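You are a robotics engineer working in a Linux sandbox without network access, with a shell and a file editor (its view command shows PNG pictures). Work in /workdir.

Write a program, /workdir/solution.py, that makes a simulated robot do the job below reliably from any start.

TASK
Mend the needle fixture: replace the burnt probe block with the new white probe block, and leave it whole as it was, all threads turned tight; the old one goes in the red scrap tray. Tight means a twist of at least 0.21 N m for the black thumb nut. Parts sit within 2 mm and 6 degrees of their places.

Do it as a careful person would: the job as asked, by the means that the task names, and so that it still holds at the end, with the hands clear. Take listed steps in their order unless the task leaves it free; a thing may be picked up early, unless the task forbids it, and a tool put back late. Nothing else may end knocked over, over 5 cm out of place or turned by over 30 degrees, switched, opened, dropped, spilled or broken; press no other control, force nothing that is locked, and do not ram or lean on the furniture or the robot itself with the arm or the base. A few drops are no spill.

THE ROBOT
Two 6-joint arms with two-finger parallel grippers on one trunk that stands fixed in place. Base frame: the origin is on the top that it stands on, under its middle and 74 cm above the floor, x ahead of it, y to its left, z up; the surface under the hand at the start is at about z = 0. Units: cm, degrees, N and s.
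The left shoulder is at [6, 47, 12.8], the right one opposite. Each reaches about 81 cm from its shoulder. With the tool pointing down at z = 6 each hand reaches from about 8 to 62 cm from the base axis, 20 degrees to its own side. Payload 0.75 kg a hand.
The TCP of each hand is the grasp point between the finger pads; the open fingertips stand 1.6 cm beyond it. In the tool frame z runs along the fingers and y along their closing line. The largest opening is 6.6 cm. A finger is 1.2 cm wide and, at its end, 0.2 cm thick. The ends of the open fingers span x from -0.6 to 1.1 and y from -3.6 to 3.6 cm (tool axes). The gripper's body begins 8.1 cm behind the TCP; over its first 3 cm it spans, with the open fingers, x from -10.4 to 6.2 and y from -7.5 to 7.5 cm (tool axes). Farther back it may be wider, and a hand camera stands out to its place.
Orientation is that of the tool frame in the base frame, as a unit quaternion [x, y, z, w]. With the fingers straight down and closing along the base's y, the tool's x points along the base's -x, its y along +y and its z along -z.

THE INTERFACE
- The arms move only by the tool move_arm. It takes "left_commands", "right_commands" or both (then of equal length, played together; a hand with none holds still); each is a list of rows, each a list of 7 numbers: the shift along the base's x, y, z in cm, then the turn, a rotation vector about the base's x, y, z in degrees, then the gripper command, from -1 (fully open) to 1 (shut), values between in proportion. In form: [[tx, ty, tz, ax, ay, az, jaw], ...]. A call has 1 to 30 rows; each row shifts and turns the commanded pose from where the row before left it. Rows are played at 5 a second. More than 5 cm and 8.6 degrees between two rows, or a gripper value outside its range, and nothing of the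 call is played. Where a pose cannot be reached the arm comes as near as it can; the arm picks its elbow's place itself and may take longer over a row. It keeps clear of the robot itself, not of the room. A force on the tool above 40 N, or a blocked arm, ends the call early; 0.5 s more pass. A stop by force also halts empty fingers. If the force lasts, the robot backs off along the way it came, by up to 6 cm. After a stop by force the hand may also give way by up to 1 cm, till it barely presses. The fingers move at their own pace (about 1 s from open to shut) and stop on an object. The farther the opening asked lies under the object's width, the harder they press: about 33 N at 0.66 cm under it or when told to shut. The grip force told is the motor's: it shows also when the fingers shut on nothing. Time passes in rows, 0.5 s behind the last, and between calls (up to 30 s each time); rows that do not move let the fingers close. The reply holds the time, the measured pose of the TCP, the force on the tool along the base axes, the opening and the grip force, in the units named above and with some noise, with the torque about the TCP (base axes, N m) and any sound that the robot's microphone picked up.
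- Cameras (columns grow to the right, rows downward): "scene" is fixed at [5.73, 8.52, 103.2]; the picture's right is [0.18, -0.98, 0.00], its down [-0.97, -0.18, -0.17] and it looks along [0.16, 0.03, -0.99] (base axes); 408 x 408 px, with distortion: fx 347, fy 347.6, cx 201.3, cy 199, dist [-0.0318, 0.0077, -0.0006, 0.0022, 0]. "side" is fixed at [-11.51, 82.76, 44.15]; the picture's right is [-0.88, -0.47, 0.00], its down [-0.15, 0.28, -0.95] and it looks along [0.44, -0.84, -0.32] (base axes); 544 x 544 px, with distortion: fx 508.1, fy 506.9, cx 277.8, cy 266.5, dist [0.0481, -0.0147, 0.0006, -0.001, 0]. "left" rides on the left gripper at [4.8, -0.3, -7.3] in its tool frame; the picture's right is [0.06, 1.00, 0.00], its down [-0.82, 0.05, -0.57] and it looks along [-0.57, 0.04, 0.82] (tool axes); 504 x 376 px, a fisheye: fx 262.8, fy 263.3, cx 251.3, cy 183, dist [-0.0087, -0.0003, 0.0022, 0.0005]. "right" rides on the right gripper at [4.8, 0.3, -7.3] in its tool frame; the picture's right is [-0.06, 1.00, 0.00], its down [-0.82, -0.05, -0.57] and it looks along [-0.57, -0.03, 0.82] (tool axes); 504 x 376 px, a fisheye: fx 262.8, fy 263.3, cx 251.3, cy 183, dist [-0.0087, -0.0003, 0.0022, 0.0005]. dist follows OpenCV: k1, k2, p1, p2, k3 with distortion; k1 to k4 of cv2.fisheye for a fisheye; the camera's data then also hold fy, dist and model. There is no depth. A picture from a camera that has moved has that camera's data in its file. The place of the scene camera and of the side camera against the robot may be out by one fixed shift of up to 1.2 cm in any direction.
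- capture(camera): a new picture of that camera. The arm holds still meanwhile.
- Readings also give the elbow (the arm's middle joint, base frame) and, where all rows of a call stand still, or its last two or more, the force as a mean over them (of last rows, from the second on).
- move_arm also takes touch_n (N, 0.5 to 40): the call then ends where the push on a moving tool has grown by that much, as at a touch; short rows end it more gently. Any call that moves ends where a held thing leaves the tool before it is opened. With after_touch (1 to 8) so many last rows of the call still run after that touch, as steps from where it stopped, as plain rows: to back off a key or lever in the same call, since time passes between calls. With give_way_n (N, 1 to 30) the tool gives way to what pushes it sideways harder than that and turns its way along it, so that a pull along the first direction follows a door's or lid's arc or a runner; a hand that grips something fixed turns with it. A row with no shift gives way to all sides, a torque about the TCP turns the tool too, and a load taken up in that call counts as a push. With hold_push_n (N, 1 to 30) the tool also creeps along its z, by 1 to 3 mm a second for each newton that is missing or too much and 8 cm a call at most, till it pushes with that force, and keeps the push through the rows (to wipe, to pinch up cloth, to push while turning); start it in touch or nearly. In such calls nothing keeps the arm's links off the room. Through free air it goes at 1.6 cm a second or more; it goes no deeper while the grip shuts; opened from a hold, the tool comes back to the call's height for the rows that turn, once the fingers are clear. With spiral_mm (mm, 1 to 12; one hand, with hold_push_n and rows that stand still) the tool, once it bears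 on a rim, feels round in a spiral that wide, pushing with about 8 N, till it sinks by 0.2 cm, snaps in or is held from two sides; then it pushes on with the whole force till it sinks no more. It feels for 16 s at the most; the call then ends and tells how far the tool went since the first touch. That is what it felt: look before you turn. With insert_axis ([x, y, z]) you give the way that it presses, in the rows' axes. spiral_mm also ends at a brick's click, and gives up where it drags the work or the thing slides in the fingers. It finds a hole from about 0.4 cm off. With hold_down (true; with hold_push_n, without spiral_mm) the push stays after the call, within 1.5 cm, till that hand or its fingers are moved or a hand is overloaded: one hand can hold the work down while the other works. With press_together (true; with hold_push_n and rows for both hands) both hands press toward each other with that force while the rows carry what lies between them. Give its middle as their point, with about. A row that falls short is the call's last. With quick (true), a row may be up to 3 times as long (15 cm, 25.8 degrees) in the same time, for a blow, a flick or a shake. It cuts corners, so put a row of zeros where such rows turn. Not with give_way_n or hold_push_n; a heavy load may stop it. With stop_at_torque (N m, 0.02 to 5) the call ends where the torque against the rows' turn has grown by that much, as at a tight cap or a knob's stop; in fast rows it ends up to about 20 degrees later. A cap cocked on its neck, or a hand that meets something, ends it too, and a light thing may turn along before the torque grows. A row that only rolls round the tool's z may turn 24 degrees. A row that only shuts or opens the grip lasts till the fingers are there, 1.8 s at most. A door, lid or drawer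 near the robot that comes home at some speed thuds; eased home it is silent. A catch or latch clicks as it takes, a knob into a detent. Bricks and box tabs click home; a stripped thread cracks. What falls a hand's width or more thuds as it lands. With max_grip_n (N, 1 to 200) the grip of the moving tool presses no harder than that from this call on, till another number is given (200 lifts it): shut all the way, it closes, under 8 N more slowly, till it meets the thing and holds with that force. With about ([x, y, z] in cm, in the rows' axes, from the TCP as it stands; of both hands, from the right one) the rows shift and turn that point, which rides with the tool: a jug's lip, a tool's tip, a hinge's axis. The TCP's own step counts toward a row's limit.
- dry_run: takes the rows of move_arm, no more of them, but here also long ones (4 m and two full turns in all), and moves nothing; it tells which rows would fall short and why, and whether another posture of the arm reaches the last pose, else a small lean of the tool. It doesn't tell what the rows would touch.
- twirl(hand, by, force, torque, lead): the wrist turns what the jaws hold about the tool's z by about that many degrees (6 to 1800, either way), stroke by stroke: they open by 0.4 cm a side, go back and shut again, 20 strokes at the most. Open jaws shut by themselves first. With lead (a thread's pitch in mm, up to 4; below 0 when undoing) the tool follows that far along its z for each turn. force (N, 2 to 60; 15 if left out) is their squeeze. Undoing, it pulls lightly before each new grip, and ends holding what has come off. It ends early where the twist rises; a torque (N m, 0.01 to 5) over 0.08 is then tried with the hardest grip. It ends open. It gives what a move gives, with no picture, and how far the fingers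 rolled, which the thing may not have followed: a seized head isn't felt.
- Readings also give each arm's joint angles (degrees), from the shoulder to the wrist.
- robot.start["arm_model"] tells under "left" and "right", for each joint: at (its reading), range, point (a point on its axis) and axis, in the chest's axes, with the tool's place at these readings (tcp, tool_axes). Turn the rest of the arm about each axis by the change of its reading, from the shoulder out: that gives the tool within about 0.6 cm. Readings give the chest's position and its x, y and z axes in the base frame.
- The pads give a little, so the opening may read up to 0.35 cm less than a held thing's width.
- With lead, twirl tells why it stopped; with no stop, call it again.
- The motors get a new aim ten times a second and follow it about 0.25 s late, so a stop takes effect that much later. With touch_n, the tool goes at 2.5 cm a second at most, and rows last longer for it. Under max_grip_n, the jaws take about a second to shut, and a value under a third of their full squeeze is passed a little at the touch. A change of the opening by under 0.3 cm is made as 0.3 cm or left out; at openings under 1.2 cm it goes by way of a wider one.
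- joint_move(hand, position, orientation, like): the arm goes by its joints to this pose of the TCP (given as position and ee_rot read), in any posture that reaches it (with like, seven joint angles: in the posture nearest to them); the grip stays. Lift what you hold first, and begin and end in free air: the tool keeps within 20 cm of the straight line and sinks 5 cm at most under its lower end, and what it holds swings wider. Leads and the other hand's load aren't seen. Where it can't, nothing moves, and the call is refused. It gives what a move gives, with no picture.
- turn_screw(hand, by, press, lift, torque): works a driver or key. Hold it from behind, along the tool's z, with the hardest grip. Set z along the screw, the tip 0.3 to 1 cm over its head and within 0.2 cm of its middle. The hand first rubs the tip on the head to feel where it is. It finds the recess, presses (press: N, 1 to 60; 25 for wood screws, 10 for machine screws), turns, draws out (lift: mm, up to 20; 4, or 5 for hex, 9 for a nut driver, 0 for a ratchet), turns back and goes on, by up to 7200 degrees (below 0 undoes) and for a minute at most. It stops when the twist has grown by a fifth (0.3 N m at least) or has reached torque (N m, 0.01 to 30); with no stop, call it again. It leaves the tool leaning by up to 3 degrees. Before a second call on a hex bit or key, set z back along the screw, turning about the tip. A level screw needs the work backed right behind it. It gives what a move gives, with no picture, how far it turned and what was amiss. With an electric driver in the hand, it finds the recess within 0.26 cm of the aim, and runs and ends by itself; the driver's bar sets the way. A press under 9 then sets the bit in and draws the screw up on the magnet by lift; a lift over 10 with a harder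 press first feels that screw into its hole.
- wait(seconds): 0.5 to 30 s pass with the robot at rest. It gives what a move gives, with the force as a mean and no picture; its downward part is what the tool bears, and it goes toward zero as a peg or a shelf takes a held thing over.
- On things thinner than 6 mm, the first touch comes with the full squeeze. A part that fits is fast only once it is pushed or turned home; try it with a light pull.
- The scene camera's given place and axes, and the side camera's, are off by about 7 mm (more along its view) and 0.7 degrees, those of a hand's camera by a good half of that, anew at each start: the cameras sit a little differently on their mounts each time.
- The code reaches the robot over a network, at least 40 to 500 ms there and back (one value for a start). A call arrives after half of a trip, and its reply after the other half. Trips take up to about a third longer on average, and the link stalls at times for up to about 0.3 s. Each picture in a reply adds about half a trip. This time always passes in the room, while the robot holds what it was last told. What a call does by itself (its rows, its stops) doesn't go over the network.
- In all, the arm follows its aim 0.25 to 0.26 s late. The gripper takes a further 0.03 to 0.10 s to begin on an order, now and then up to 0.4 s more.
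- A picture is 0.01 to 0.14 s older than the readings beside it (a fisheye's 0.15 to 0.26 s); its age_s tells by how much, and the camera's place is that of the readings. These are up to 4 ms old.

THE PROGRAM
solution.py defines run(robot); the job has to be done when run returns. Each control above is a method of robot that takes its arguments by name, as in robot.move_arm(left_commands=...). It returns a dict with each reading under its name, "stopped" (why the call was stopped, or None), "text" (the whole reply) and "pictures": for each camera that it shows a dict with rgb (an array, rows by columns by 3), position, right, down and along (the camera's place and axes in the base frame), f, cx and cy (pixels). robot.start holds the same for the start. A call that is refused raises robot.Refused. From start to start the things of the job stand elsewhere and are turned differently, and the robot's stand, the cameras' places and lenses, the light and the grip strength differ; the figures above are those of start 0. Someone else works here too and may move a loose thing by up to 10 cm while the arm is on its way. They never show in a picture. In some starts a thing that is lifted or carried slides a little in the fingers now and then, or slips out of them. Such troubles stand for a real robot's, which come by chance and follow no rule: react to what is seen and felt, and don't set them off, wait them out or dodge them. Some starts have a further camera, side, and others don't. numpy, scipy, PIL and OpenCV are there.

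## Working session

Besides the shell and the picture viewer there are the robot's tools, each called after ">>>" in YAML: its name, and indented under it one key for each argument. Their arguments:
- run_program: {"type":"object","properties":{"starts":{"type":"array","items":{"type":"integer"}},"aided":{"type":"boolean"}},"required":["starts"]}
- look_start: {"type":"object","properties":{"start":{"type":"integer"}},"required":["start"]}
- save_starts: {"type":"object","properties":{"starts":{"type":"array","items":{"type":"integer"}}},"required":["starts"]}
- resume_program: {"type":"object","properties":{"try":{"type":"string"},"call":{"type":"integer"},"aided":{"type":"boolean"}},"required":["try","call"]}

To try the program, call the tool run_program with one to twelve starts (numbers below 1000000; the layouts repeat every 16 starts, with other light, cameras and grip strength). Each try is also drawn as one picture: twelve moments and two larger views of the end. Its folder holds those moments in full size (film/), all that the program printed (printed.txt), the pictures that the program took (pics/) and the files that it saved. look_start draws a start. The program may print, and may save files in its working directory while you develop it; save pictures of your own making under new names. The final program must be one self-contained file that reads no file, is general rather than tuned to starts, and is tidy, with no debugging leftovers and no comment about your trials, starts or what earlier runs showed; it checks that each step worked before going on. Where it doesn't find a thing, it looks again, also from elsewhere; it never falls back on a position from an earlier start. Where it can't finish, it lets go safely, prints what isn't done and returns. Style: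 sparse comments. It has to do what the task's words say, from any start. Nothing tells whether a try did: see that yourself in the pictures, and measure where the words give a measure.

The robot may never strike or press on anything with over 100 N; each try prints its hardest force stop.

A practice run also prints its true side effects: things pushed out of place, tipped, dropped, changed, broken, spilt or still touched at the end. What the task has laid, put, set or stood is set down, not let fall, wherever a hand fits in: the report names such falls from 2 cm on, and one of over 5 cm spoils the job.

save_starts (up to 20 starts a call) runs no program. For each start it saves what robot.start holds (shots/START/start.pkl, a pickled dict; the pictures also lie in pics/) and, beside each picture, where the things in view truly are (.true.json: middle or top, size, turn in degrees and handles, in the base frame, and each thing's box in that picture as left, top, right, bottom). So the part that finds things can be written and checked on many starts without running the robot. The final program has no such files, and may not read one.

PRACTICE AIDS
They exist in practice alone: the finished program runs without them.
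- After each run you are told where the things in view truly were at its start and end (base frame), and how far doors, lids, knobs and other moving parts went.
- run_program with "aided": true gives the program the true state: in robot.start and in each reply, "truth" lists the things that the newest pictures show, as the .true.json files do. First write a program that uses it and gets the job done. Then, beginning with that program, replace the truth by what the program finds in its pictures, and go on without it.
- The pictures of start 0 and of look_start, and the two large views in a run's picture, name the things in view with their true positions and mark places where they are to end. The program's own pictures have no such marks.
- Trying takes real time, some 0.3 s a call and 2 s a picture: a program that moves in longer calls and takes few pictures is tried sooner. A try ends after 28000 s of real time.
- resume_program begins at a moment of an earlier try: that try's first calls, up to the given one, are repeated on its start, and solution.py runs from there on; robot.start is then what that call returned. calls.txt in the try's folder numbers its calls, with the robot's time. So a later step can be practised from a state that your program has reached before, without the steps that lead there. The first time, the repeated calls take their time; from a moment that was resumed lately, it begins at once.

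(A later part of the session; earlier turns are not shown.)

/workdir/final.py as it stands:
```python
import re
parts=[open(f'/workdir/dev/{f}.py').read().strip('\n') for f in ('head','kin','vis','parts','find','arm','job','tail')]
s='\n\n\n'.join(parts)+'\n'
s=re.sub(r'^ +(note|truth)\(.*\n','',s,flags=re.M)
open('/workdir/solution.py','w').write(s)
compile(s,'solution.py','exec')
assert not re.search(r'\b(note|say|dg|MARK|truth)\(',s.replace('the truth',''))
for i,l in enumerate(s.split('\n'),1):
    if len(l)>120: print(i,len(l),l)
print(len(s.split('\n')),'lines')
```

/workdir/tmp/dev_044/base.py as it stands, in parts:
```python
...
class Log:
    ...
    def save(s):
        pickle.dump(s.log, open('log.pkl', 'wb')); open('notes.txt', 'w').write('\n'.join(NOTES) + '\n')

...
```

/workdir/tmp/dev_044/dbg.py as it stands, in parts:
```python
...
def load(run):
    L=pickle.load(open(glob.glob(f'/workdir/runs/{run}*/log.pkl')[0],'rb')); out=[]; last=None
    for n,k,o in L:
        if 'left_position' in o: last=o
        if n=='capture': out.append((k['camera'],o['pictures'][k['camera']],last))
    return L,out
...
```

View /workdir/tmp/sym.png

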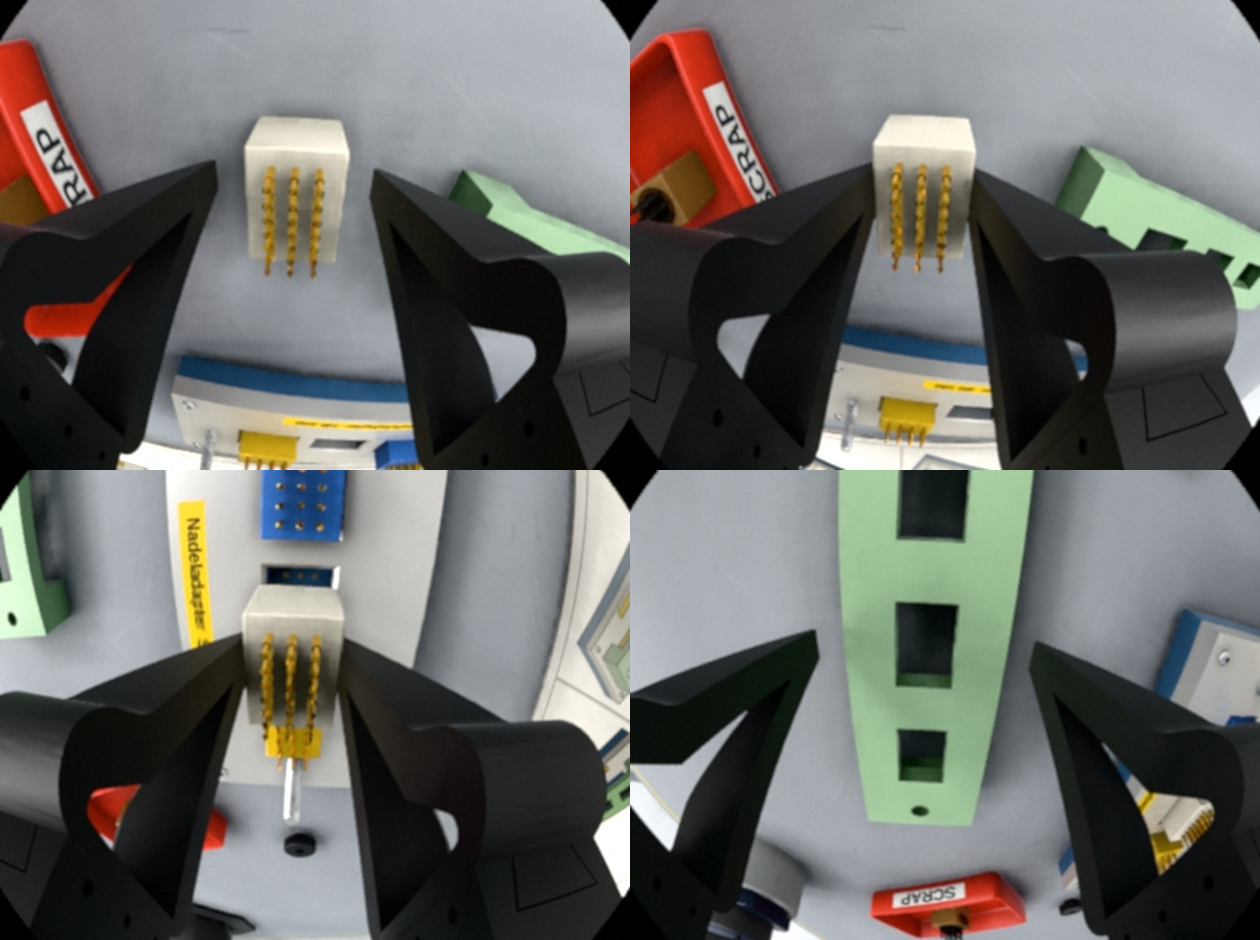

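```bash
cd /workdir && python3 - <<'E'
from PIL import Image
import glob,json
best=[]
for f in glob.glob('shots/*/pics/*.true.json'):
    d=json.load(open(f))
    for t in d['things']:
        if 'leaflet' in t['name'] and 'box' in t:
            b=t['box']; best.append(((b[2]-b[0])*(b[3]-b[1]),f,b))
best.sort(reverse=True)
for b in best[:12]: print(b)
sc=[b for b in best if 'scene' in b[1]][:1]+[b for b in best if 'side' in b[1]][:3]
out=Image.new('RGB',(1400,1200))
for i,(a,f,b) in enumerate(sc):
    im=Image.open(f.replace('.true.json','.png')).crop(b)
    s=min(700/im.width,600/im.height)
    out.paste(im.resize((int(im.width*s),int(im.height*s)),Image.LANCZOS),((i%2)*700,(i//2)*600))
out.save('tmp/leaf.png')
E
```

```text
(149632, 'shots/54/pics/000_right.true.json', [70, 57, 518, 391])
(148330, 'shots/38/pics/000_right.true.json', [54, 60, 509, 386])
(115360, 'shots/48/pics/000_right.true.json', [77, 116, 489, 396])
(113344, 'shots/25/pics/000_left.true.json', [-38, 40, 270, 408])
(109450, 'shots/14/pics/000_right.true.json', [109, 132, 507, 407])
(106392, 'shots/25/pics/000_right.true.json', [139, 128, 511, 414])
(104176, 'shots/6/pics/000_right.true.json', [83, 94, 466, 366])
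(103194, 'shots/53/pics/000_left.true.json', [-20, 151, 358, 424])
(102720, 'shots/19/pics/000_left.true.json', [-16, 100, 305, 420])
(101346, 'shots/50/pics/000_right.true.json', [49, 148, 448, 402])
(100188, 'shots/46/pics/000_right.true.json', [137, 134, 500, 410])
(99567, 'shots/35/pics/000_left.true.json', [4, 87, 337, 386])
```

View /workdir/tmp/leaf.png

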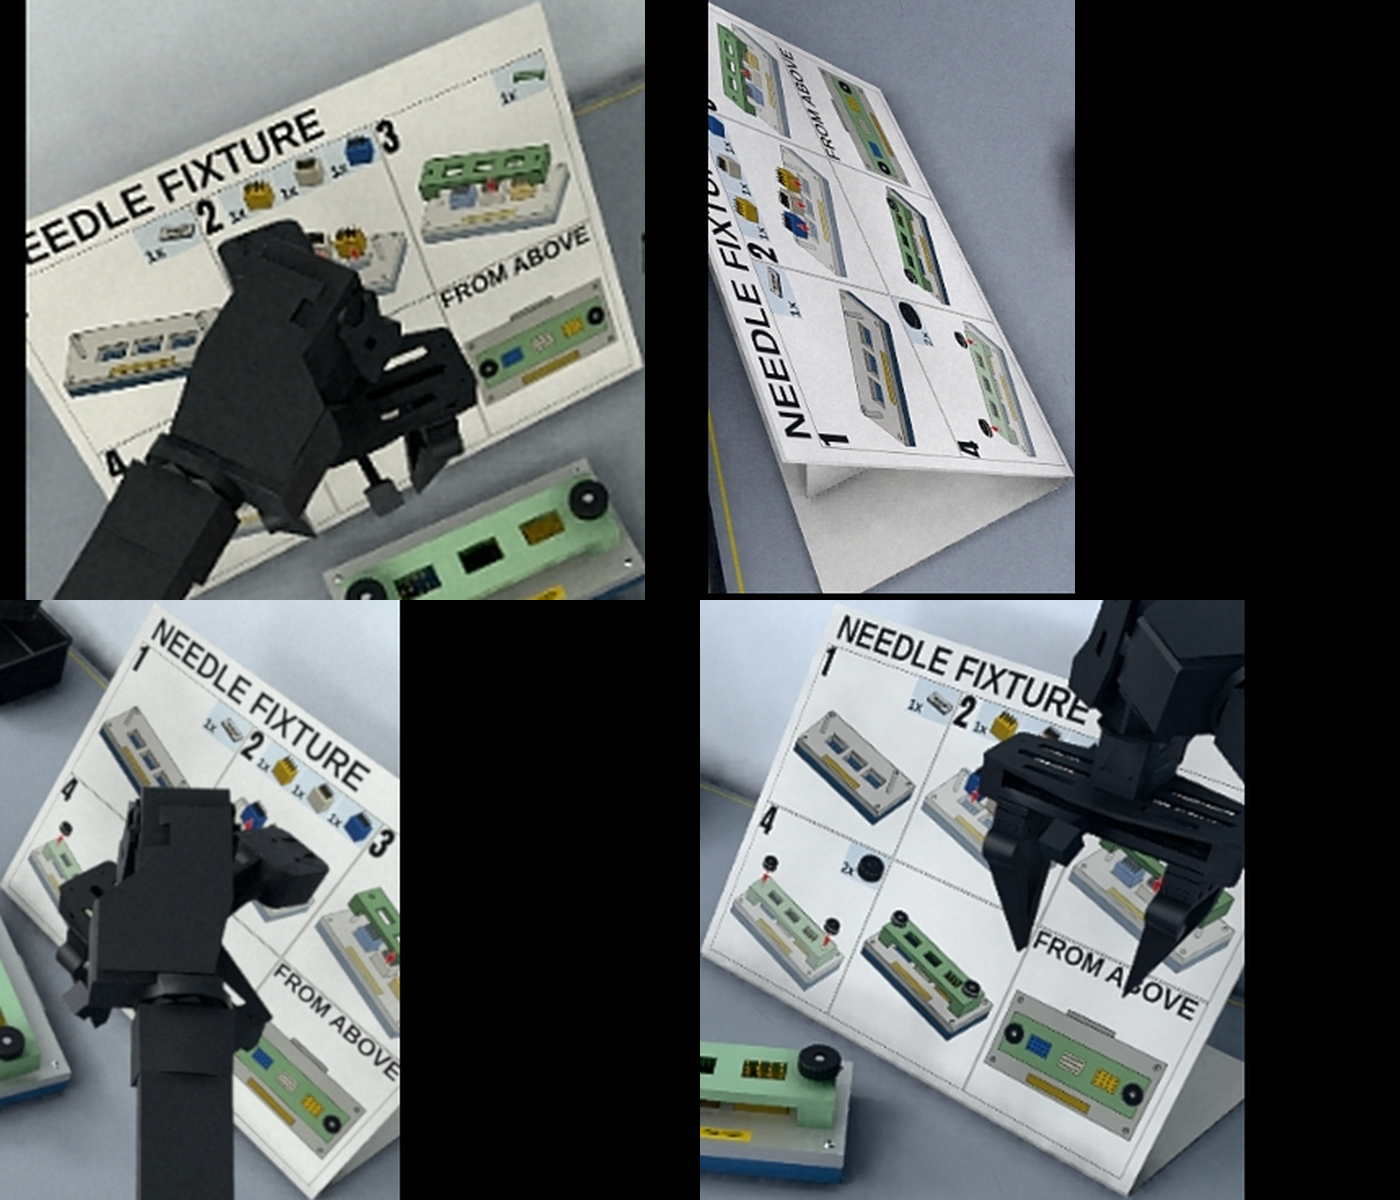

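```bash
cd /workdir && python3 final.py && python3 - <<'E'
import ast,re,collections
s=open('solution.py').read()
t=ast.parse(s)
defs=[]
for n in ast.walk(t):
    if isinstance(n,(ast.FunctionDef,ast.ClassDef)): defs.append(n.name)
for n in t.body:
    if isinstance(n,ast.Assign):
        for x in ast.walk(n.targets[0]):
            if isinstance(x,ast.Name): defs.append(x.id)
for d in sorted(set(defs)):
    if len(re.findall(r'\b'+d+r'\b',s))<2: print('unused',d)
# unused locals / params / attributes
for f in ast.walk(t):
    if isinstance(f,ast.FunctionDef):
        st={x.id for x in ast.walk(f) if isinstance(x,ast.Name) and isinstance(x.ctx,ast.Store)}|{a.arg for a in f.args.args}
        ld={x.id for x in ast.walk(f) if isinstance(x,ast.Name) and isinstance(x.ctx,ast.Load)}
        u=st-ld-{'_','self'}
        if u: print('unused local',f.name,u)
st={x.attr for x in ast.walk(t) if isinstance(x,ast.Attribute) and isinstance(x.ctx,ast.Store)}
ld={x.attr for x in ast.walk(t) if isinstance(x,ast.Attribute) and isinstance(x.ctx,ast.Load)}
print('attrs never read',st-ld)
import builtins
names={x.id for x in ast.walk(t) if isinstance(x,ast.Name) and isinstance(x.ctx,ast.Load)}
bound={x.id for x in ast.walk(t) if isinstance(x,ast.Name) and isinstance(x.ctx,ast.Store)}|set(defs)|{a.arg for x in ast.walk(t) if isinstance(x,ast.arguments) for a in x.args+([x.vararg] if x.vararg else [])+([x.kwarg] if x.kwarg else [])}|{'np','cv2','Rot'}|set(dir(builtins))|{h.name for h in ast.walk(t) if isinstance(h,ast.ExceptHandler)}
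print('undefined',names-bound)
E
grep -n "#" solution.py; grep -n "open(\|pickle\|truth\|print(" solution.py; diff <(sed -n 1,3000p tmp/final_a.py) solution.py | grep -c '^[<>]'
```

```text
1829 lines
unused run
attrs never read set()
undefined set()
167:# the way the colour changes on stepping onto a face; ANY takes every step
361:# the ends of three edges of a finger, in the tool frame with the jaws shut
581:# a pattern is its height, its reach, the turns to try, and terms of gain, tint and stencil
597:# how far each joint's command has to lead before friction lets it move
600:# bends the elbow and keeps the hand's pitch
855:# twists as read, which takes in up to 0.09 N m of the wrist's friction
950:    # Moving about
1011:    # Looking
1205:            # a plate on its back fits as one that is sunk into the table
1277:    # Taking up and setting down
1331:            # a block that is cocked in its pocket rights itself as it comes up
1428:        # a finger that brushes the part can catch on it
1455:    # The steps of the job
1688:        # the plate hides the fixture once it is over it
1752:    # When something goes wrong
4:and to the load in the fingers, which also shows how far the arms' readings lie from the truth. Every step is checked
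628:    """One arm: keeps track of its commanded pose and of how far its readings lie from the truth."""
1738:                print(f'nut tightened to {peak:.2f} N m as read')
1786:                print(snag)
1788:                print(stuck)
1801:                print(snag)
1828:    print('Not done: ' + ', '.join(left) if left else 'The fixture is mended.')
312
```

```bash
cd /workdir && cp solution.py tmp/final_b.py && md5sum solution.py && sed -n 1,14p solution.py && sed -n 1752,1830p solution.py
```

```text
737154ef264459f902090e81c145856b  solution.py
"""Replaces the burnt probe block of the needle fixture with the new white one.

The scene camera finds the things roughly. The hand cameras then fit edge models to the fixture, to the loose parts
and to the load in the fingers, which also shows how far the arms' readings lie from the truth. Every step is checked
by sight or touch and is taken up again when it fails. Lengths are in cm; the fixture's frame lies on the table under
the middle of its plate, with x along the row of blocks.
"""
import cv2
import numpy as np
from scipy.spatial.transform import Rotation as Rot


def pose_of(R, p):
    T = np.eye(4)
    # When something goes wrong

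    def come_clear(self):
        """Raises the hand from the work and makes sure of its load."""
        arm = self.arm
        if arm is None:
            return
        part = arm.held
        if part and not arm.grips(part):
            arm.held, part.state, part.pose = None, 'lost', level(arm.pose @ arm.in_hand)
            self.undisturbed.clear()
        if not arm.held and arm.jaw > 0.9:
            arm.grip(max(arm.width + 1.2, 4))
        arm.move(downward([*arm.pose[:2, 3], max(arm.pose[2, 3], 12)], heading(arm.pose)), 1.0)
        if arm.held:
            try:
                self.see_held(Sight(arm))
            except Snag:
                self.lay_down()

    def recover(self):
        self.come_clear()
        for part in self.parts:
            if part.state == 'lost' and part.pose is not None:
                self.find(part)

    def attempt(self, step, *args):
        for tries in range(6):
            try:
                if tries:
                    self.recover()
                step(*args)
                return True
            except (Snag, self.link.Refused) as snag:
                print(snag)
            except Stuck as stuck:
                print(stuck)
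                break
        return False

    def withdraw(self):
        for _ in range(4):
            try:
                self.come_clear()
                if self.arm and self.arm.held:
                    self.lay_down()
                self.park()
                return True
            except (Snag, Stuck, self.link.Refused) as snag:
                print(snag)
        return False


class Link:
    """The robot with its latest readings."""

    def __init__(self, robot):
        self.robot, self.Refused = robot, robot.Refused
        self.start = self.last = robot.start

    def move_arm(self, **arguments):
        self.last = self.robot.move_arm(**arguments)
        return self.last

    def capture(self, camera):
        return self.robot.capture(camera=camera)


def run(robot):
    job = Job(Link(robot))
    steps = job.steps()
    while steps and job.attempt(*steps[0][1:]):
        steps.pop(0)
    left = [step[0] for step in steps]
    if not job.withdraw():
        left.append('take the hands clear')
    print('Not done: ' + ', '.join(left) if left else 'The fixture is mended.')
```

>>> run_program:
  starts: [204,205,206,207,208,209,210,211,212,213,214,215]

```text
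start 204: the program ran to its end; ended at 749 s after 401 calls; force stops 0; side effects: none; picture: runs/045_start204/film.png
truly, at the start (base frame, cm): needle fixture middle [38.0, 10.9, 3.5], turned -80.0 degrees; blue probe block middle [36.8, 15.7, 3.9], turned -80.0 degrees; white probe block middle [25.2, -6.4, 2.1], turned 119.0 degrees; yellow probe block middle [38.5, 5.9, 3.9], turned -80.0 degrees; green guide plate middle [37.7, 10.8, 4.3], turned -80.0 degrees; black thumb nut middle [36.2, 19.5, 6.4], turned -80.0 degrees; black thumb nut middle [39.2, 2.1, 6.4], turned -80.0 degrees; burnt probe block middle [37.7, 10.8, 3.9], turned -80.0 degrees; red scrap tray top [19.5, 12.5, 0.4], turned 60.0 degrees; fixture leaflet middle [60.1, -2.8, 13.3], turned -85.0 degrees; red scrap tray middle [19.5, 12.5, 1.4], turned 60.0 degrees
truly, at the end (base frame, cm): needle fixture middle [37.9, 10.9, 3.5], turned -81.0 degrees; blue probe block middle [36.7, 15.8, 3.9], turned -81.0 degrees; white probe block middle [37.5, 10.8, 3.9], turned 99.0 degrees; yellow probe block middle [38.3, 5.9, 3.9], turned -81.0 degrees; green guide plate middle [37.5, 10.9, 4.3], turned -80.0 degrees; black thumb nut middle [36.1, 19.5, 6.4], turned 80.0 degrees; black thumb nut middle [39.0, 2.2, 6.4], turned -95.0 degrees; burnt probe block middle [19.6, 12.5, 2.5], turned -120.0 degrees; red scrap tray top [19.5, 12.4, 0.4], turned 60.0 degrees; red scrap tray middle [19.5, 12.4, 1.4], turned 60.0 degrees; needle bin middle [63.5, 57.0, 3.0], turned -90.0 degrees
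nut tightened to 0.45 N m as read
nut tightened to 0.37 N m as read
The fixture is mended.

start 205: the program ran to its end; ended at 891 s after 474 calls; force stops 0; side effects: none; picture: runs/045_start205/film.png
truly, at the start (base frame, cm): needle fixture middle [28.4, 8.3, 3.5], turned -135.0 degrees; blue probe block middle [31.7, 12.1, 3.9], turned -135.0 degrees; white probe block middle [17.3, -24.1, 2.1], turned -89.0 degrees; yellow probe block middle [24.5, 5.1, 3.9], turned -135.0 degrees; green guide plate middle [28.1, 8.6, 4.3], turned -135.0 degrees; black thumb nut middle [34.4, 14.8, 6.4], turned -135.0 degrees; black thumb nut middle [21.8, 2.4, 6.4], turned -135.0 degrees; burnt probe block middle [28.1, 8.6, 3.9], turned -135.0 degrees; red scrap tray top [34.5, -15.7, 0.4], turned 95.0 degrees; red scrap tray middle [34.5, -15.7, 1.4], turned 95.0 degrees; fixture leaflet middle [53.7, -0.3, 13.3], turned -93.0 degrees
truly, at the end (base frame, cm): needle fixture middle [28.2, 8.6, 3.5], turned -135.0 degrees; blue probe block middle [31.5, 12.4, 3.9], turned -135.0 degrees; white probe block middle [28.0, 8.8, 3.9], turned -135.0 degrees; yellow probe block middle [24.4, 5.3, 3.9], turned -135.0 degrees; green guide plate middle [27.9, 8.8, 4.3], turned -135.0 degrees; black thumb nut middle [34.1, 15.1, 6.4], turned 92.0 degrees; black thumb nut middle [21.8, 2.6, 6.4], turned 41.0 degrees; burnt probe block middle [34.7, -15.8, 2.5], turned 95.0 degrees; red scrap tray top [34.5, -15.7, 0.4], turned 95.0 degrees; red scrap tray middle [34.5, -15.7, 1.4], turned 95.0 degrees; needle bin middle [58.5, 47.0, 3.0], turned -90.0 degrees
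nut tightened to 0.37 N m as read
nut tightened to 0.37 N m as read
The fixture is mended.

start 206: the program ran to its end; ended at 747 s after 462 calls; force stops 0; side effects: none; picture: runs/045_start206/film.png
truly, at the start (base frame, cm): needle fixture middle [28.9, 15.3, 3.5], turned -131.0 degrees; blue probe block middle [31.9, 19.3, 3.9], turned -131.0 degrees; white probe block middle [26.5, -18.7, 2.1], turned -132.0 degrees; yellow probe block middle [25.4, 11.7, 3.9], turned -131.0 degrees; green guide plate middle [28.7, 15.5, 4.3], turned -131.0 degrees; black thumb nut middle [34.4, 22.2, 6.4], turned -131.0 degrees; black thumb nut middle [22.9, 8.8, 6.4], turned -131.0 degrees; burnt probe block middle [28.7, 15.5, 3.9], turned -131.0 degrees; red scrap tray top [10.3, -16.3, 0.4], turned 69.0 degrees; fixture leaflet middle [53.6, 4.3, 13.3], turned -84.0 degrees; red scrap tray middle [10.3, -16.3, 1.4], turned 69.0 degrees; needle bin middle [58.5, 57.0, 3.0], turned -90.0 degrees
truly, at the end (base frame, cm): needle fixture middle [28.6, 15.6, 3.5], turned -130.0 degrees; blue probe block middle [31.5, 19.7, 3.9], turned -130.0 degrees; white probe block middle [28.3, 15.9, 3.9], turned -130.0 degrees; yellow probe block middle [25.1, 12.0, 3.9], turned -130.0 degrees; green guide plate middle [28.3, 15.8, 4.3], turned -130.0 degrees; black thumb nut middle [34.0, 22.6, 6.4], turned -148.0 degrees; black thumb nut middle [22.7, 9.1, 6.4], turned 177.0 degrees; burnt probe block middle [10.2, -16.8, 2.5], turned -111.0 degrees; red scrap tray top [10.3, -16.3, 0.4], turned 69.0 degrees; red scrap tray middle [10.3, -16.3, 1.4], turned 69.0 degrees; needle bin middle [58.5, 57.0, 3.0], turned -90.0 degrees
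nut tightened to 0.42 N m as read
nut tightened to 0.42 N m as read
The fixture is mended.

start 207: the program ran to its end; ended at 724 s after 395 calls; force stops 0; side effects: none; picture: runs/045_start207/film.png
truly, at the start (base frame, cm): needle fixture middle [34.4, -3.0, 3.5], turned -94.0 degrees; blue probe block middle [34.3, 2.0, 3.9], turned -94.0 degrees; white probe block middle [4.7, -11.4, 2.1], turned -160.0 degrees; yellow probe block middle [33.7, -8.0, 3.9], turned -94.0 degrees; green guide plate middle [34.0, -3.0, 4.3], turned -94.0 degrees; black thumb nut middle [34.6, 5.8, 6.4], turned -94.0 degrees; black thumb nut middle [33.5, -11.8, 6.4], turned -94.0 degrees; burnt probe block middle [34.0, -3.0, 3.9], turned -94.0 degrees; red scrap tray top [17.9, -6.1, 0.4], turned -121.0 degrees; fixture leaflet middle [60.7, -2.9, 13.3], turned -89.0 degrees; red scrap tray middle [17.9, -6.1, 1.4], turned -121.0 degrees
truly, at the end (base frame, cm): needle fixture middle [34.2, -3.1, 3.5], turned -94.0 degrees; blue probe block middle [34.2, 1.9, 3.9], turned -94.0 degrees; white probe block middle [33.8, -3.1, 3.9], turned -95.0 degrees; yellow probe block middle [33.4, -8.1, 3.9], turned -94.0 degrees; green guide plate middle [33.8, -3.0, 4.3], turned -95.0 degrees; black thumb nut middle [34.5, 5.7, 6.4], turned 41.0 degrees; black thumb nut middle [33.1, -11.8, 6.4], turned 54.0 degrees; burnt probe block middle [17.6, -6.0, 2.5], turned -121.0 degrees; red scrap tray top [17.9, -6.1, 0.4], turned -121.0 degrees; needle bin middle [63.5, 42.0, 3.0], turned -90.0 degrees; red scrap tray middle [17.9, -6.1, 1.4], turned -121.0 degrees
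nut tightened to 0.43 N m as read
nut tightened to 0.39 N m as read
The fixture is mended.

start 208: the program ran to its end; ended at 812 s after 413 calls; force stops 0; side effects: none; picture: runs/045_start208/film.png
truly, at the start (base frame, cm): needle fixture middle [28.0, 20.5, 3.5], turned -90.0 degrees; blue probe block middle [27.7, 25.5, 3.9], turned -90.0 degrees; white probe block middle [20.7, 0.4, 2.1], turned -17.0 degrees; yellow probe block middle [27.7, 15.5, 3.9], turned -90.0 degrees; green guide plate middle [27.7, 20.5, 4.3], turned -90.0 degrees; black thumb nut middle [27.7, 29.3, 6.4], turned -90.0 degrees; black thumb nut middle [27.7, 11.7, 6.4], turned -90.0 degrees; burnt probe block middle [27.7, 20.5, 3.9], turned -90.0 degrees; red scrap tray top [21.9, -22.4, 0.4], turned -136.0 degrees; fixture leaflet middle [51.0, 3.0, 13.3], turned -94.0 degrees; red scrap tray middle [21.9, -22.4, 1.4], turned -136.0 degrees
truly, at the end (base frame, cm): needle fixture middle [27.6, 20.6, 3.5], turned -88.0 degrees; blue probe block middle [27.1, 25.6, 3.9], turned -88.0 degrees; white probe block middle [27.3, 20.6, 3.9], turned -88.0 degrees; yellow probe block middle [27.5, 15.6, 3.9], turned -88.0 degrees; green guide plate middle [27.2, 20.6, 4.3], turned -88.0 degrees; black thumb nut middle [26.9, 29.4, 6.4], turned -157.0 degrees; black thumb nut middle [27.6, 11.8, 6.4], turned -24.0 degrees; burnt probe block middle [21.9, -22.8, 2.5], turned -136.0 degrees; red scrap tray top [21.9, -22.4, 0.4], turned -136.0 degrees; red scrap tray middle [21.9, -22.4, 1.4], turned -136.0 degrees; needle bin middle [58.5, 57.0, 3.0], turned -90.0 degrees
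nut tightened to 0.42 N m as read
nut tightened to 0.44 N m as read
The fixture is mended.

start 209: the program ran to its end; ended at 750 s after 438 calls; force stops 0; side effects: none; picture: runs/045_start209/film.png
truly, at the start (base frame, cm): needle fixture middle [35.0, 8.2, 3.5], turned -101.0 degrees; blue probe block middle [35.5, 13.2, 3.9], turned -101.0 degrees; white probe block middle [13.5, -23.6, 2.1], turned -180.0 degrees; yellow probe block middle [33.7, 3.4, 3.9], turned -101.0 degrees; green guide plate middle [34.6, 8.3, 4.3], turned -101.0 degrees; black thumb nut middle [36.2, 16.9, 6.4], turned -101.0 degrees; black thumb nut middle [33.0, -0.4, 6.4], turned -101.0 degrees; burnt probe block middle [34.6, 8.3, 3.9], turned -101.0 degrees; red scrap tray top [17.7, -8.1, 0.4], turned -162.0 degrees; red scrap tray middle [17.7, -8.1, 1.4], turned -162.0 degrees; fixture leaflet middle [59.4, -4.6, 13.3], turned -90.0 degrees
truly, at the end (base frame, cm): needle fixture middle [34.9, 8.3, 3.5], turned -101.0 degrees; blue probe block middle [35.4, 13.3, 3.9], turned -101.0 degrees; white probe block middle [34.5, 8.4, 3.9], turned 79.0 degrees; yellow probe block middle [33.6, 3.5, 3.9], turned -101.0 degrees; green guide plate middle [34.6, 8.4, 4.3], turned -101.0 degrees; black thumb nut middle [36.1, 17.0, 6.4], turned 80.0 degrees; black thumb nut middle [32.9, -0.3, 6.4], turned 10.0 degrees; burnt probe block middle [17.9, -8.4, 2.5], turned -71.0 degrees; red scrap tray top [17.7, -8.1, 0.4], turned -162.0 degrees; red scrap tray middle [17.7, -8.1, 1.4], turned -162.0 degrees; needle bin middle [63.5, 52.0, 3.0], turned -90.0 degrees
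nut tightened to 0.41 N m as read
nut tightened to 0.44 N m as read
The fixture is mended.

start 210: the program ran to its end; ended at 860 s after 424 calls; force stops 0; side effects: none; picture: runs/045_start210/film.png
truly, at the start (base frame, cm): needle fixture middle [31.6, 3.8, 3.5], turned -90.0 degrees; blue probe block middle [31.3, 8.8, 3.9], turned -90.0 degrees; white probe block middle [24.2, -23.4, 2.1], turned 140.0 degrees; yellow probe block middle [31.3, -1.2, 3.9], turned -90.0 degrees; green guide plate middle [31.3, 3.8, 4.3], turned -90.0 degrees; black thumb nut middle [31.3, 12.6, 6.4], turned -90.0 degrees; black thumb nut middle [31.3, -5.0, 6.4], turned -90.0 degrees; burnt probe block middle [31.3, 3.8, 3.9], turned -90.0 degrees; red scrap tray top [13.7, -6.3, 0.4], turned -112.0 degrees; fixture leaflet middle [55.7, -12.8, 13.3], turned -106.0 degrees; red scrap tray middle [13.7, -6.3, 1.4], turned -112.0 degrees
truly, at the end (base frame, cm): needle fixture middle [31.7, 3.8, 3.5], turned -91.0 degrees; blue probe block middle [31.4, 8.8, 3.9], turned -91.0 degrees; white probe block middle [31.3, 3.9, 3.9], turned 90.0 degrees; yellow probe block middle [31.3, -1.2, 3.9], turned -91.0 degrees; green guide plate middle [31.3, 3.8, 4.3], turned -90.0 degrees; black thumb nut middle [31.4, 12.6, 6.4], turned 84.0 degrees; black thumb nut middle [31.3, -5.0, 6.4], turned 63.0 degrees; burnt probe block middle [13.6, -6.1, 2.5], turned -21.0 degrees; red scrap tray top [13.7, -6.3, 0.4], turned -112.0 degrees; needle bin middle [63.5, 42.0, 3.0], turned -90.0 degrees; fixture leaflet middle [55.7, -12.8, 13.3], turned -106.0 degrees; red scrap tray middle [13.7, -6.3, 1.4], turned -112.0 degrees
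the white block is not where it was
nut tightened to 0.41 N m as read
nut tightened to 0.40 N m as read
The fixture is mended.

start 211: the program ran to its end; ended at 809 s after 477 calls; force stops 0; side effects: none; picture: runs/045_start211/film.png
truly, at the start (base frame, cm): needle fixture middle [30.1, 7.6, 3.5], turned -97.0 degrees; blue probe block middle [30.3, 12.6, 3.9], turned -97.0 degrees; white probe block middle [17.9, -17.5, 2.1], turned -36.0 degrees; yellow probe block middle [29.1, 2.6, 3.9], turned -97.0 degrees; green guide plate middle [29.7, 7.6, 4.3], turned -97.0 degrees; black thumb nut middle [30.8, 16.3, 6.4], turned -97.0 degrees; black thumb nut middle [28.7, -1.1, 6.4], turned -97.0 degrees; burnt probe block middle [29.7, 7.6, 3.9], turned -97.0 degrees; red scrap tray top [3.0, -12.2, 0.4], turned -2.0 degrees; fixture leaflet middle [51.0, 1.0, 13.3], turned -97.0 degrees; red scrap tray middle [3.0, -12.2, 1.4], turned -2.0 degrees
truly, at the end (base frame, cm): needle fixture middle [29.8, 7.7, 3.5], turned -96.0 degrees; blue probe block middle [30.0, 12.7, 3.9], turned -96.0 degrees; white probe block middle [29.4, 7.7, 3.9], turned -96.0 degrees; yellow probe block middle [28.9, 2.7, 3.9], turned -96.0 degrees; green guide plate middle [29.5, 7.6, 4.3], turned -96.0 degrees; black thumb nut middle [30.4, 16.4, 6.4], turned 71.0 degrees; black thumb nut middle [28.5, -1.0, 6.4], turned 26.0 degrees; burnt probe block middle [3.3, -12.1, 2.5], turned -2.0 degrees; red scrap tray top [3.0, -12.2, 0.4], turned -2.0 degrees; needle bin middle [58.5, 47.0, 3.0], turned -90.0 degrees; red scrap tray middle [3.0, -12.2, 1.4], turned -2.0 degrees
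nut tightened to 0.42 N m as read
nut tightened to 0.39 N m as read
The fixture is mended.

start 212: the program ran to its end; ended at 748 s after 418 calls; force stops 0; side effects: none; picture: runs/045_start212/film.png
truly, at the start (base frame, cm): needle fixture middle [33.9, 5.7, 3.5], turned -92.0 degrees; blue probe block middle [33.8, 10.7, 3.9], turned -92.0 degrees; white probe block middle [26.6, -15.9, 2.1], turned -54.0 degrees; yellow probe block middle [33.4, 0.8, 3.9], turned -92.0 degrees; green guide plate middle [33.6, 5.8, 4.3], turned -92.0 degrees; black thumb nut middle [34.0, 14.5, 6.4], turned -92.0 degrees; black thumb nut middle [33.2, -3.0, 6.4], turned -92.0 degrees; burnt probe block middle [33.6, 5.8, 3.9], turned -92.0 degrees; red scrap tray top [19.1, -2.9, 0.4], turned 69.0 degrees; red scrap tray middle [19.1, -2.9, 1.4], turned 69.0 degrees; fixture leaflet middle [53.8, 6.8, 13.3], turned -88.0 degrees
truly, at the end (base frame, cm): needle fixture middle [33.9, 5.8, 3.5], turned -93.0 degrees; blue probe block middle [33.8, 10.8, 3.9], turned -93.0 degrees; white probe block middle [33.6, 5.8, 3.9], turned -93.0 degrees; yellow probe block middle [33.3, 0.8, 3.9], turned -93.0 degrees; green guide plate middle [33.6, 5.8, 4.3], turned -93.0 degrees; black thumb nut middle [34.0, 14.6, 6.4], turned 36.0 degrees; black thumb nut middle [33.1, -3.0, 6.4], turned 65.0 degrees; burnt probe block middle [19.2, -2.8, 2.5], turned -111.0 degrees; red scrap tray top [19.1, -2.9, 0.4], turned 69.0 degrees; needle bin middle [63.5, 47.0, 3.0], turned -90.0 degrees; red scrap tray middle [19.1, -2.9, 1.4], turned 69.0 degrees; fixture leaflet middle [53.8, 6.8, 13.3], turned -88.0 degrees
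nut tightened to 0.39 N m as read
nut tightened to 0.37 N m as read
The fixture is mended.

start 213: the program ran to its end; ended at 852 s after 431 calls; force stops 0; side effects: none; picture: runs/045_start213/film.png
truly, at the start (base frame, cm): needle fixture middle [34.2, 1.5, 3.5], turned -98.0 degrees; blue probe block middle [34.5, 6.5, 3.9], turned -98.0 degrees; white probe block middle [32.5, -21.9, 2.1], turned 46.0 degrees; yellow probe block middle [33.1, -3.4, 3.9], turned -98.0 degrees; green guide plate middle [33.8, 1.5, 4.3], turned -98.0 degrees; black thumb nut middle [35.0, 10.3, 6.4], turned -98.0 degrees; black thumb nut middle [32.6, -7.2, 6.4], turned -98.0 degrees; burnt probe block middle [33.8, 1.5, 3.9], turned -98.0 degrees; red scrap tray top [15.9, -15.3, 0.4], turned -125.0 degrees; red scrap tray middle [15.9, -15.3, 1.4], turned -125.0 degrees; fixture leaflet middle [54.7, -8.0, 13.3], turned -89.0 degrees
truly, at the end (base frame, cm): needle fixture middle [34.1, 1.5, 3.5], turned -98.0 degrees; blue probe block middle [34.4, 6.5, 3.9], turned -98.0 degrees; white probe block middle [33.8, 1.6, 3.9], turned 82.0 degrees; yellow probe block middle [33.1, -3.4, 3.9], turned -98.0 degrees; green guide plate middle [33.7, 1.6, 4.3], turned -98.0 degrees; black thumb nut middle [35.0, 10.3, 6.4], turned 100.0 degrees; black thumb nut middle [32.6, -7.1, 6.4], turned 37.0 degrees; burnt probe block middle [16.1, -15.9, 2.5], turned -36.0 degrees; red scrap tray top [15.9, -15.3, 0.4], turned -125.0 degrees; needle bin middle [58.5, 42.0, 3.0], turned -90.0 degrees; red scrap tray middle [15.9, -15.3, 1.4], turned -125.0 degrees; fixture leaflet middle [54.7, -8.0, 13.3], turned -89.0 degrees
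the burnt block is not where it was
nut tightened to 0.39 N m as read
nut tightened to 0.41 N m as read
The fixture is mended.

start 214: the program ran to its end; ended at 907 s after 452 calls; force stops 0; side effects: none; picture: runs/045_start214/film.png
truly, at the start (base frame, cm): needle fixture middle [22.2, 13.4, 3.5], turned -104.0 degrees; blue probe block middle [23.0, 18.3, 3.9], turned -104.0 degrees; white probe block middle [26.6, -12.3, 2.1], turned 66.0 degrees; yellow probe block middle [20.6, 8.6, 3.9], turned -104.0 degrees; green guide plate middle [21.8, 13.5, 4.3], turned -104.0 degrees; black thumb nut middle [23.9, 22.0, 6.4], turned -104.0 degrees; black thumb nut middle [19.8, 4.9, 6.4], turned -104.0 degrees; burnt probe block middle [21.8, 13.5, 3.9], turned -104.0 degrees; red scrap tray top [10.0, -13.9, 0.4], turned 94.0 degrees; fixture leaflet middle [46.1, -9.8, 13.3], turned -78.0 degrees; red scrap tray middle [10.0, -13.9, 1.4], turned 94.0 degrees
truly, at the end (base frame, cm): needle fixture middle [22.0, 13.5, 3.5], turned -103.0 degrees; blue probe block middle [22.7, 18.4, 3.9], turned -103.0 degrees; white probe block middle [21.6, 13.5, 3.9], turned 77.0 degrees; yellow probe block middle [20.5, 8.7, 3.9], turned -103.0 degrees; green guide plate middle [21.6, 13.5, 4.3], turned -103.0 degrees; black thumb nut middle [23.6, 22.1, 6.4], turned 167.0 degrees; black thumb nut middle [19.7, 5.0, 6.4], turned -154.0 degrees; burnt probe block middle [9.9, -14.2, 2.5], turned -176.0 degrees; red scrap tray top [10.0, -13.9, 0.4], turned 94.0 degrees; needle bin middle [58.5, 47.0, 3.0], turned -90.0 degrees; fixture leaflet middle [46.1, -9.8, 13.3], turned -78.0 degrees; red scrap tray middle [10.0, -13.9,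 1.4], turned 94.0 degrees
nut tightened to 0.38 N m as read
nut tightened to 0.39 N m as read
The fixture is mended.

start 215: the program ran to its end; ended at 507 s after 349 calls; force stops 6, the hardest at 44 N; side effects: none; picture: runs/045_start215/film.png
truly, at the start (base frame, cm): needle fixture middle [36.6, 2.5, 3.5], turned -85.0 degrees; blue probe block middle [35.8, 7.4, 3.9], turned -85.0 degrees; white probe block middle [26.5, -13.2, 2.1], turned 135.0 degrees; yellow probe block middle [36.7, -2.5, 3.9], turned -85.0 degrees; green guide plate middle [36.3, 2.5, 4.3], turned -85.0 degrees; black thumb nut middle [35.4, 11.2, 6.4], turned -85.0 degrees; black thumb nut middle [37.1, -6.3, 6.4], turned -85.0 degrees; burnt probe block middle [36.3, 2.5, 3.9], turned -85.0 degrees; red scrap tray top [14.3, 0.5, 0.4], turned -13.0 degrees; fixture leaflet middle [60.1, -8.8, 13.3], turned -89.0 degrees; red scrap tray middle [14.3, 0.5, 1.4], turned -13.0 degrees
truly, at the end (base frame, cm): needle fixture middle [36.7, 2.5, 3.5], turned -85.0 degrees; blue probe block middle [35.9, 7.4, 3.9], turned -85.0 degrees; white probe block middle [36.4, 2.5, 3.9], turned -85.0 degrees; yellow probe block middle [36.8, -2.5, 3.9], turned -85.0 degrees; green guide plate middle [26.5, 10.4, 1.3], turned -104.0 degrees; black thumb nut middle [32.1, 24.0, 0.8], turned -69.0 degrees; black thumb nut middle [26.8, -17.1, 0.8], turned -78.0 degrees; burnt probe block middle [14.3, 0.9, 2.5], turned -103.0 degrees; red scrap tray top [14.3, 0.5, 0.4], turned -13.0 degrees; needle bin middle [63.5, 52.0, 3.0], turned -90.0 degrees
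stopped in row 9 (left hand): the held thing left the tool; the commanded pose is now the measured one
stopped in row 3 (left hand): the force on the tool passed its limit at 40 N (the readings are from after the stop); the commanded pose is now the measured one
stopped in row 3 (left hand): the force on the tool passed its limit at 40 N (the readings are from after the stop); the commanded pose is now the measured one
stopped in row 3 (left hand): the force on the tool passed its limit at 44 N (the readings are from after the stop); the commanded pose is now the measured one
stopped in row 3 (left hand): the force on the tool passed its limit at 40 N (the readings are from after the stop); the commanded pose is now the measured one
stopped in row 3 (left hand): the force on the tool passed its limit at 41 N (the readings are from after the stop); the commanded pose is now the measured one
stopped in row 3 (left hand): the force on the tool passed its limit at 41 N (the readings are from after the stop); the commanded pose is now the measured one
Not done: put the plate back, tighten a nut, tighten a nut
```

```bash
cd /workdir; ls runs/045_start215 runs/045_start215/film; tail -45 runs/045_start215/calls.txt; ls runs/045_start215/pics | grep png | tail -12
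```

```text
runs/045_start215:
calls.txt
film
film.png
pics
printed.txt
solution.py

runs/045_start215/film:
00_0s.png
01_23s.png
02_49s.png
03_81s.png
04_105s.png
05_134s.png
06_170s.png
07_210s.png
08_267s.png
09_350s.png
10_433s.png
11_507s.png
305 456.4 s move_arm
306 456.4 s capture
307 457.7 s move_arm
308 458.9 s move_arm
309 460.1 s move_arm
310 460.1 s capture
311 461.3 s move_arm
312 463.8 s move_arm
313 465.2 s move_arm
314 465.3 s capture
315 467.4 s move_arm
316 468.5 s move_arm
317 469.7 s move_arm
318 469.8 s capture
319 471.0 s move_arm
320 472.2 s move_arm
321 473.4 s move_arm
322 473.4 s capture
323 474.7 s move_arm
324 476.1 s move_arm
325 477.3 s move_arm
326 477.3 s capture
327 478.6 s move_arm
328 479.8 s move_arm
329 481.1 s move_arm
330 483.9 s move_arm
331 485.3 s move_arm
332 485.3 s capture
333 487.4 s move_arm
334 488.6 s move_arm
335 489.8 s move_arm
336 489.9 s capture
337 491.2 s move_arm
338 492.4 s move_arm
339 493.6 s move_arm
340 493.6 s capture
341 494.9 s move_arm
342 496.1 s move_arm
343 497.3 s move_arm
344 497.3 s capture
345 498.6 s move_arm
346 499.8 s move_arm
347 501.1 s move_arm
348 503.8 s move_arm
349 507.5 s move_arm
339_left.png
343_left.png
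348_left.png
352_left.png
356_left.png
360_left.png
364_left.png
368_left.png
375_left.png
379_left.png
383_left.png
387_left.png
```

View /workdir/runs/045_start215/film.png

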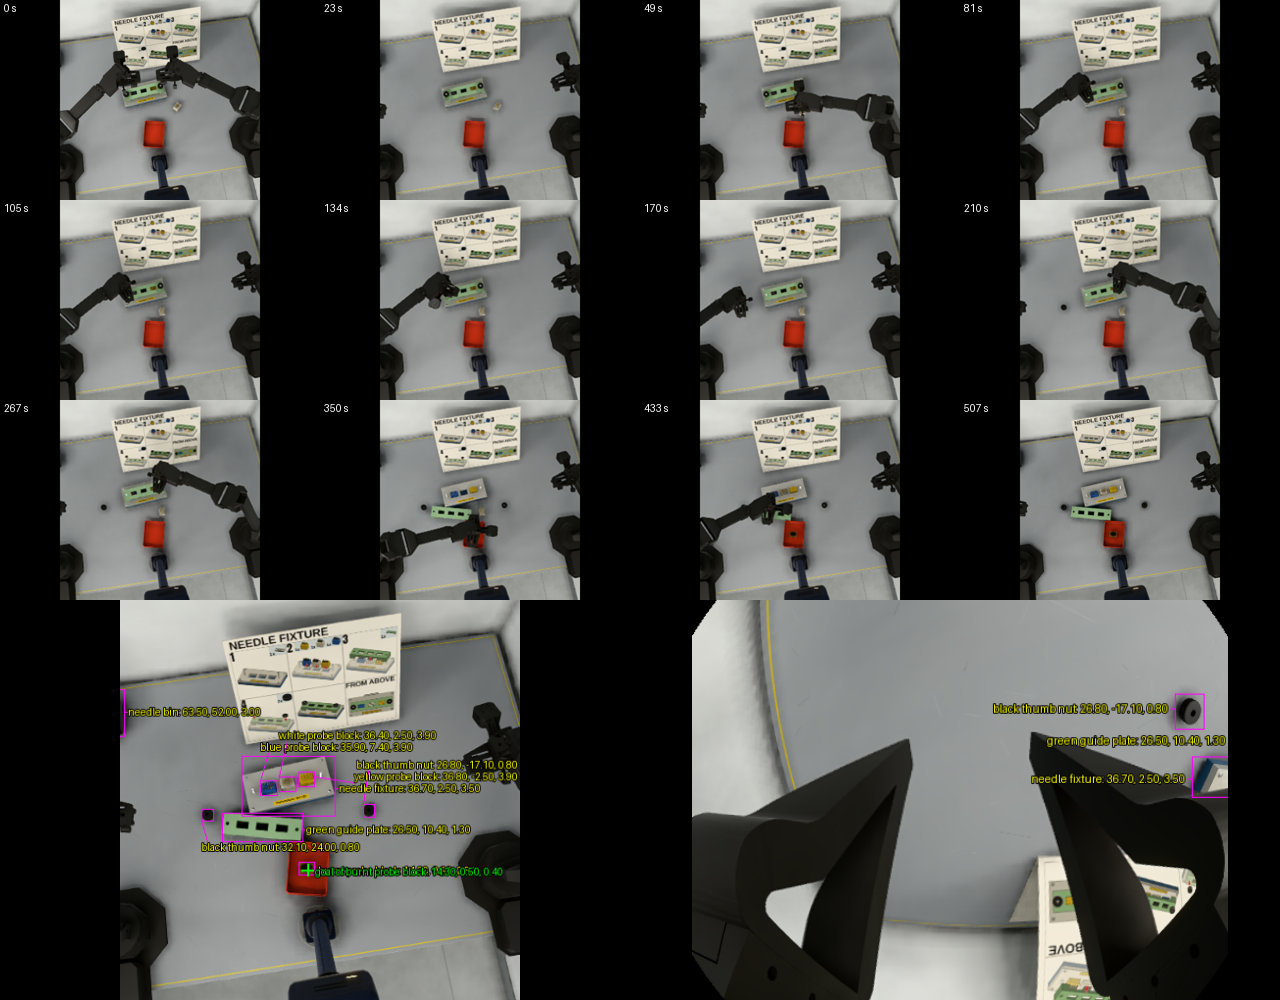

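```bash
cd /workdir && ls runs/045_start215/pics | grep png | tr '\n' ' '; python3 - <<'E'
from PIL import Image, ImageDraw
import json
ns=['348','352','356','360','364','368']
out=Image.new('RGB',(1512,752))
for i,n in enumerate(ns):
    im=Image.open(f'runs/045_start215/pics/{n}_left.png').convert('RGB')
    ImageDraw.Draw(im).text((5,5),n,fill='yellow')
    out.paste(im,((i%3)*504,(i//3)*376))
    d=json.load(open(f'runs/045_start215/pics/{n}_left.json')); print(n,d['position'],d['along'])
out.save('tmp/a.png')
E
```

```text
000_left.png 000_right.png 000_scene.png 000_side.png 004_scene.png 007_right.png 009_right.png 013_left.png 016_left.png 021_right.png 024_right.png 026_right.png 029_right.png 032_right.png 044_right.png 050_left.png 052_left.png 053_left.png 060_left.png 068_left.png 077_left.png 085_left.png 092_left.png 100_left.png 107_left.png 114_left.png 116_left.png 125_left.png 130_right.png 132_right.png 133_right.png 142_right.png 149_right.png 156_right.png 162_right.png 169_right.png 176_right.png 183_right.png 189_right.png 191_right.png 199_right.png 204_left.png 206_left.png 208_left.png 219_left.png 224_left.png 227_left.png 229_left.png 232_left.png 238_left.png 240_left.png 242_left.png 254_left.png 257_left.png 261_left.png 265_left.png 268_left.png 270_left.png 272_left.png 275_left.png 286_left.png 289_left.png 292_left.png 296_left.png 300_left.png 305_left.png 309_left.png 313_left.png 317_left.png 322_left.png 327_left.png 331_left.png 335_left.png 339_left.png 343_left.png 348_left.png 352_left.png 356_left.png 360_left.png 364_left.png 368_left.png 375_left.png 379_left.png 383_left.png 387_left.png 348 [26.65, 15.34, 9.9] [-0.1026, -0.6193, -0.7785]
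352 [26.68, 15.29, 9.92] [-0.1039, -0.6155, -0.7813]
356 [27.25, 15.34, 19.07] [-0.1222, -0.6118, -0.7816]
360 [26.81, 15.33, 11.41] [-0.1186, -0.6041, -0.788]
364 [26.71, 15.3, 10.08] [-0.0999, -0.6222, -0.7764]
368 [26.66, 15.3, 9.88] [-0.1099, -0.6186, -0.778]
```

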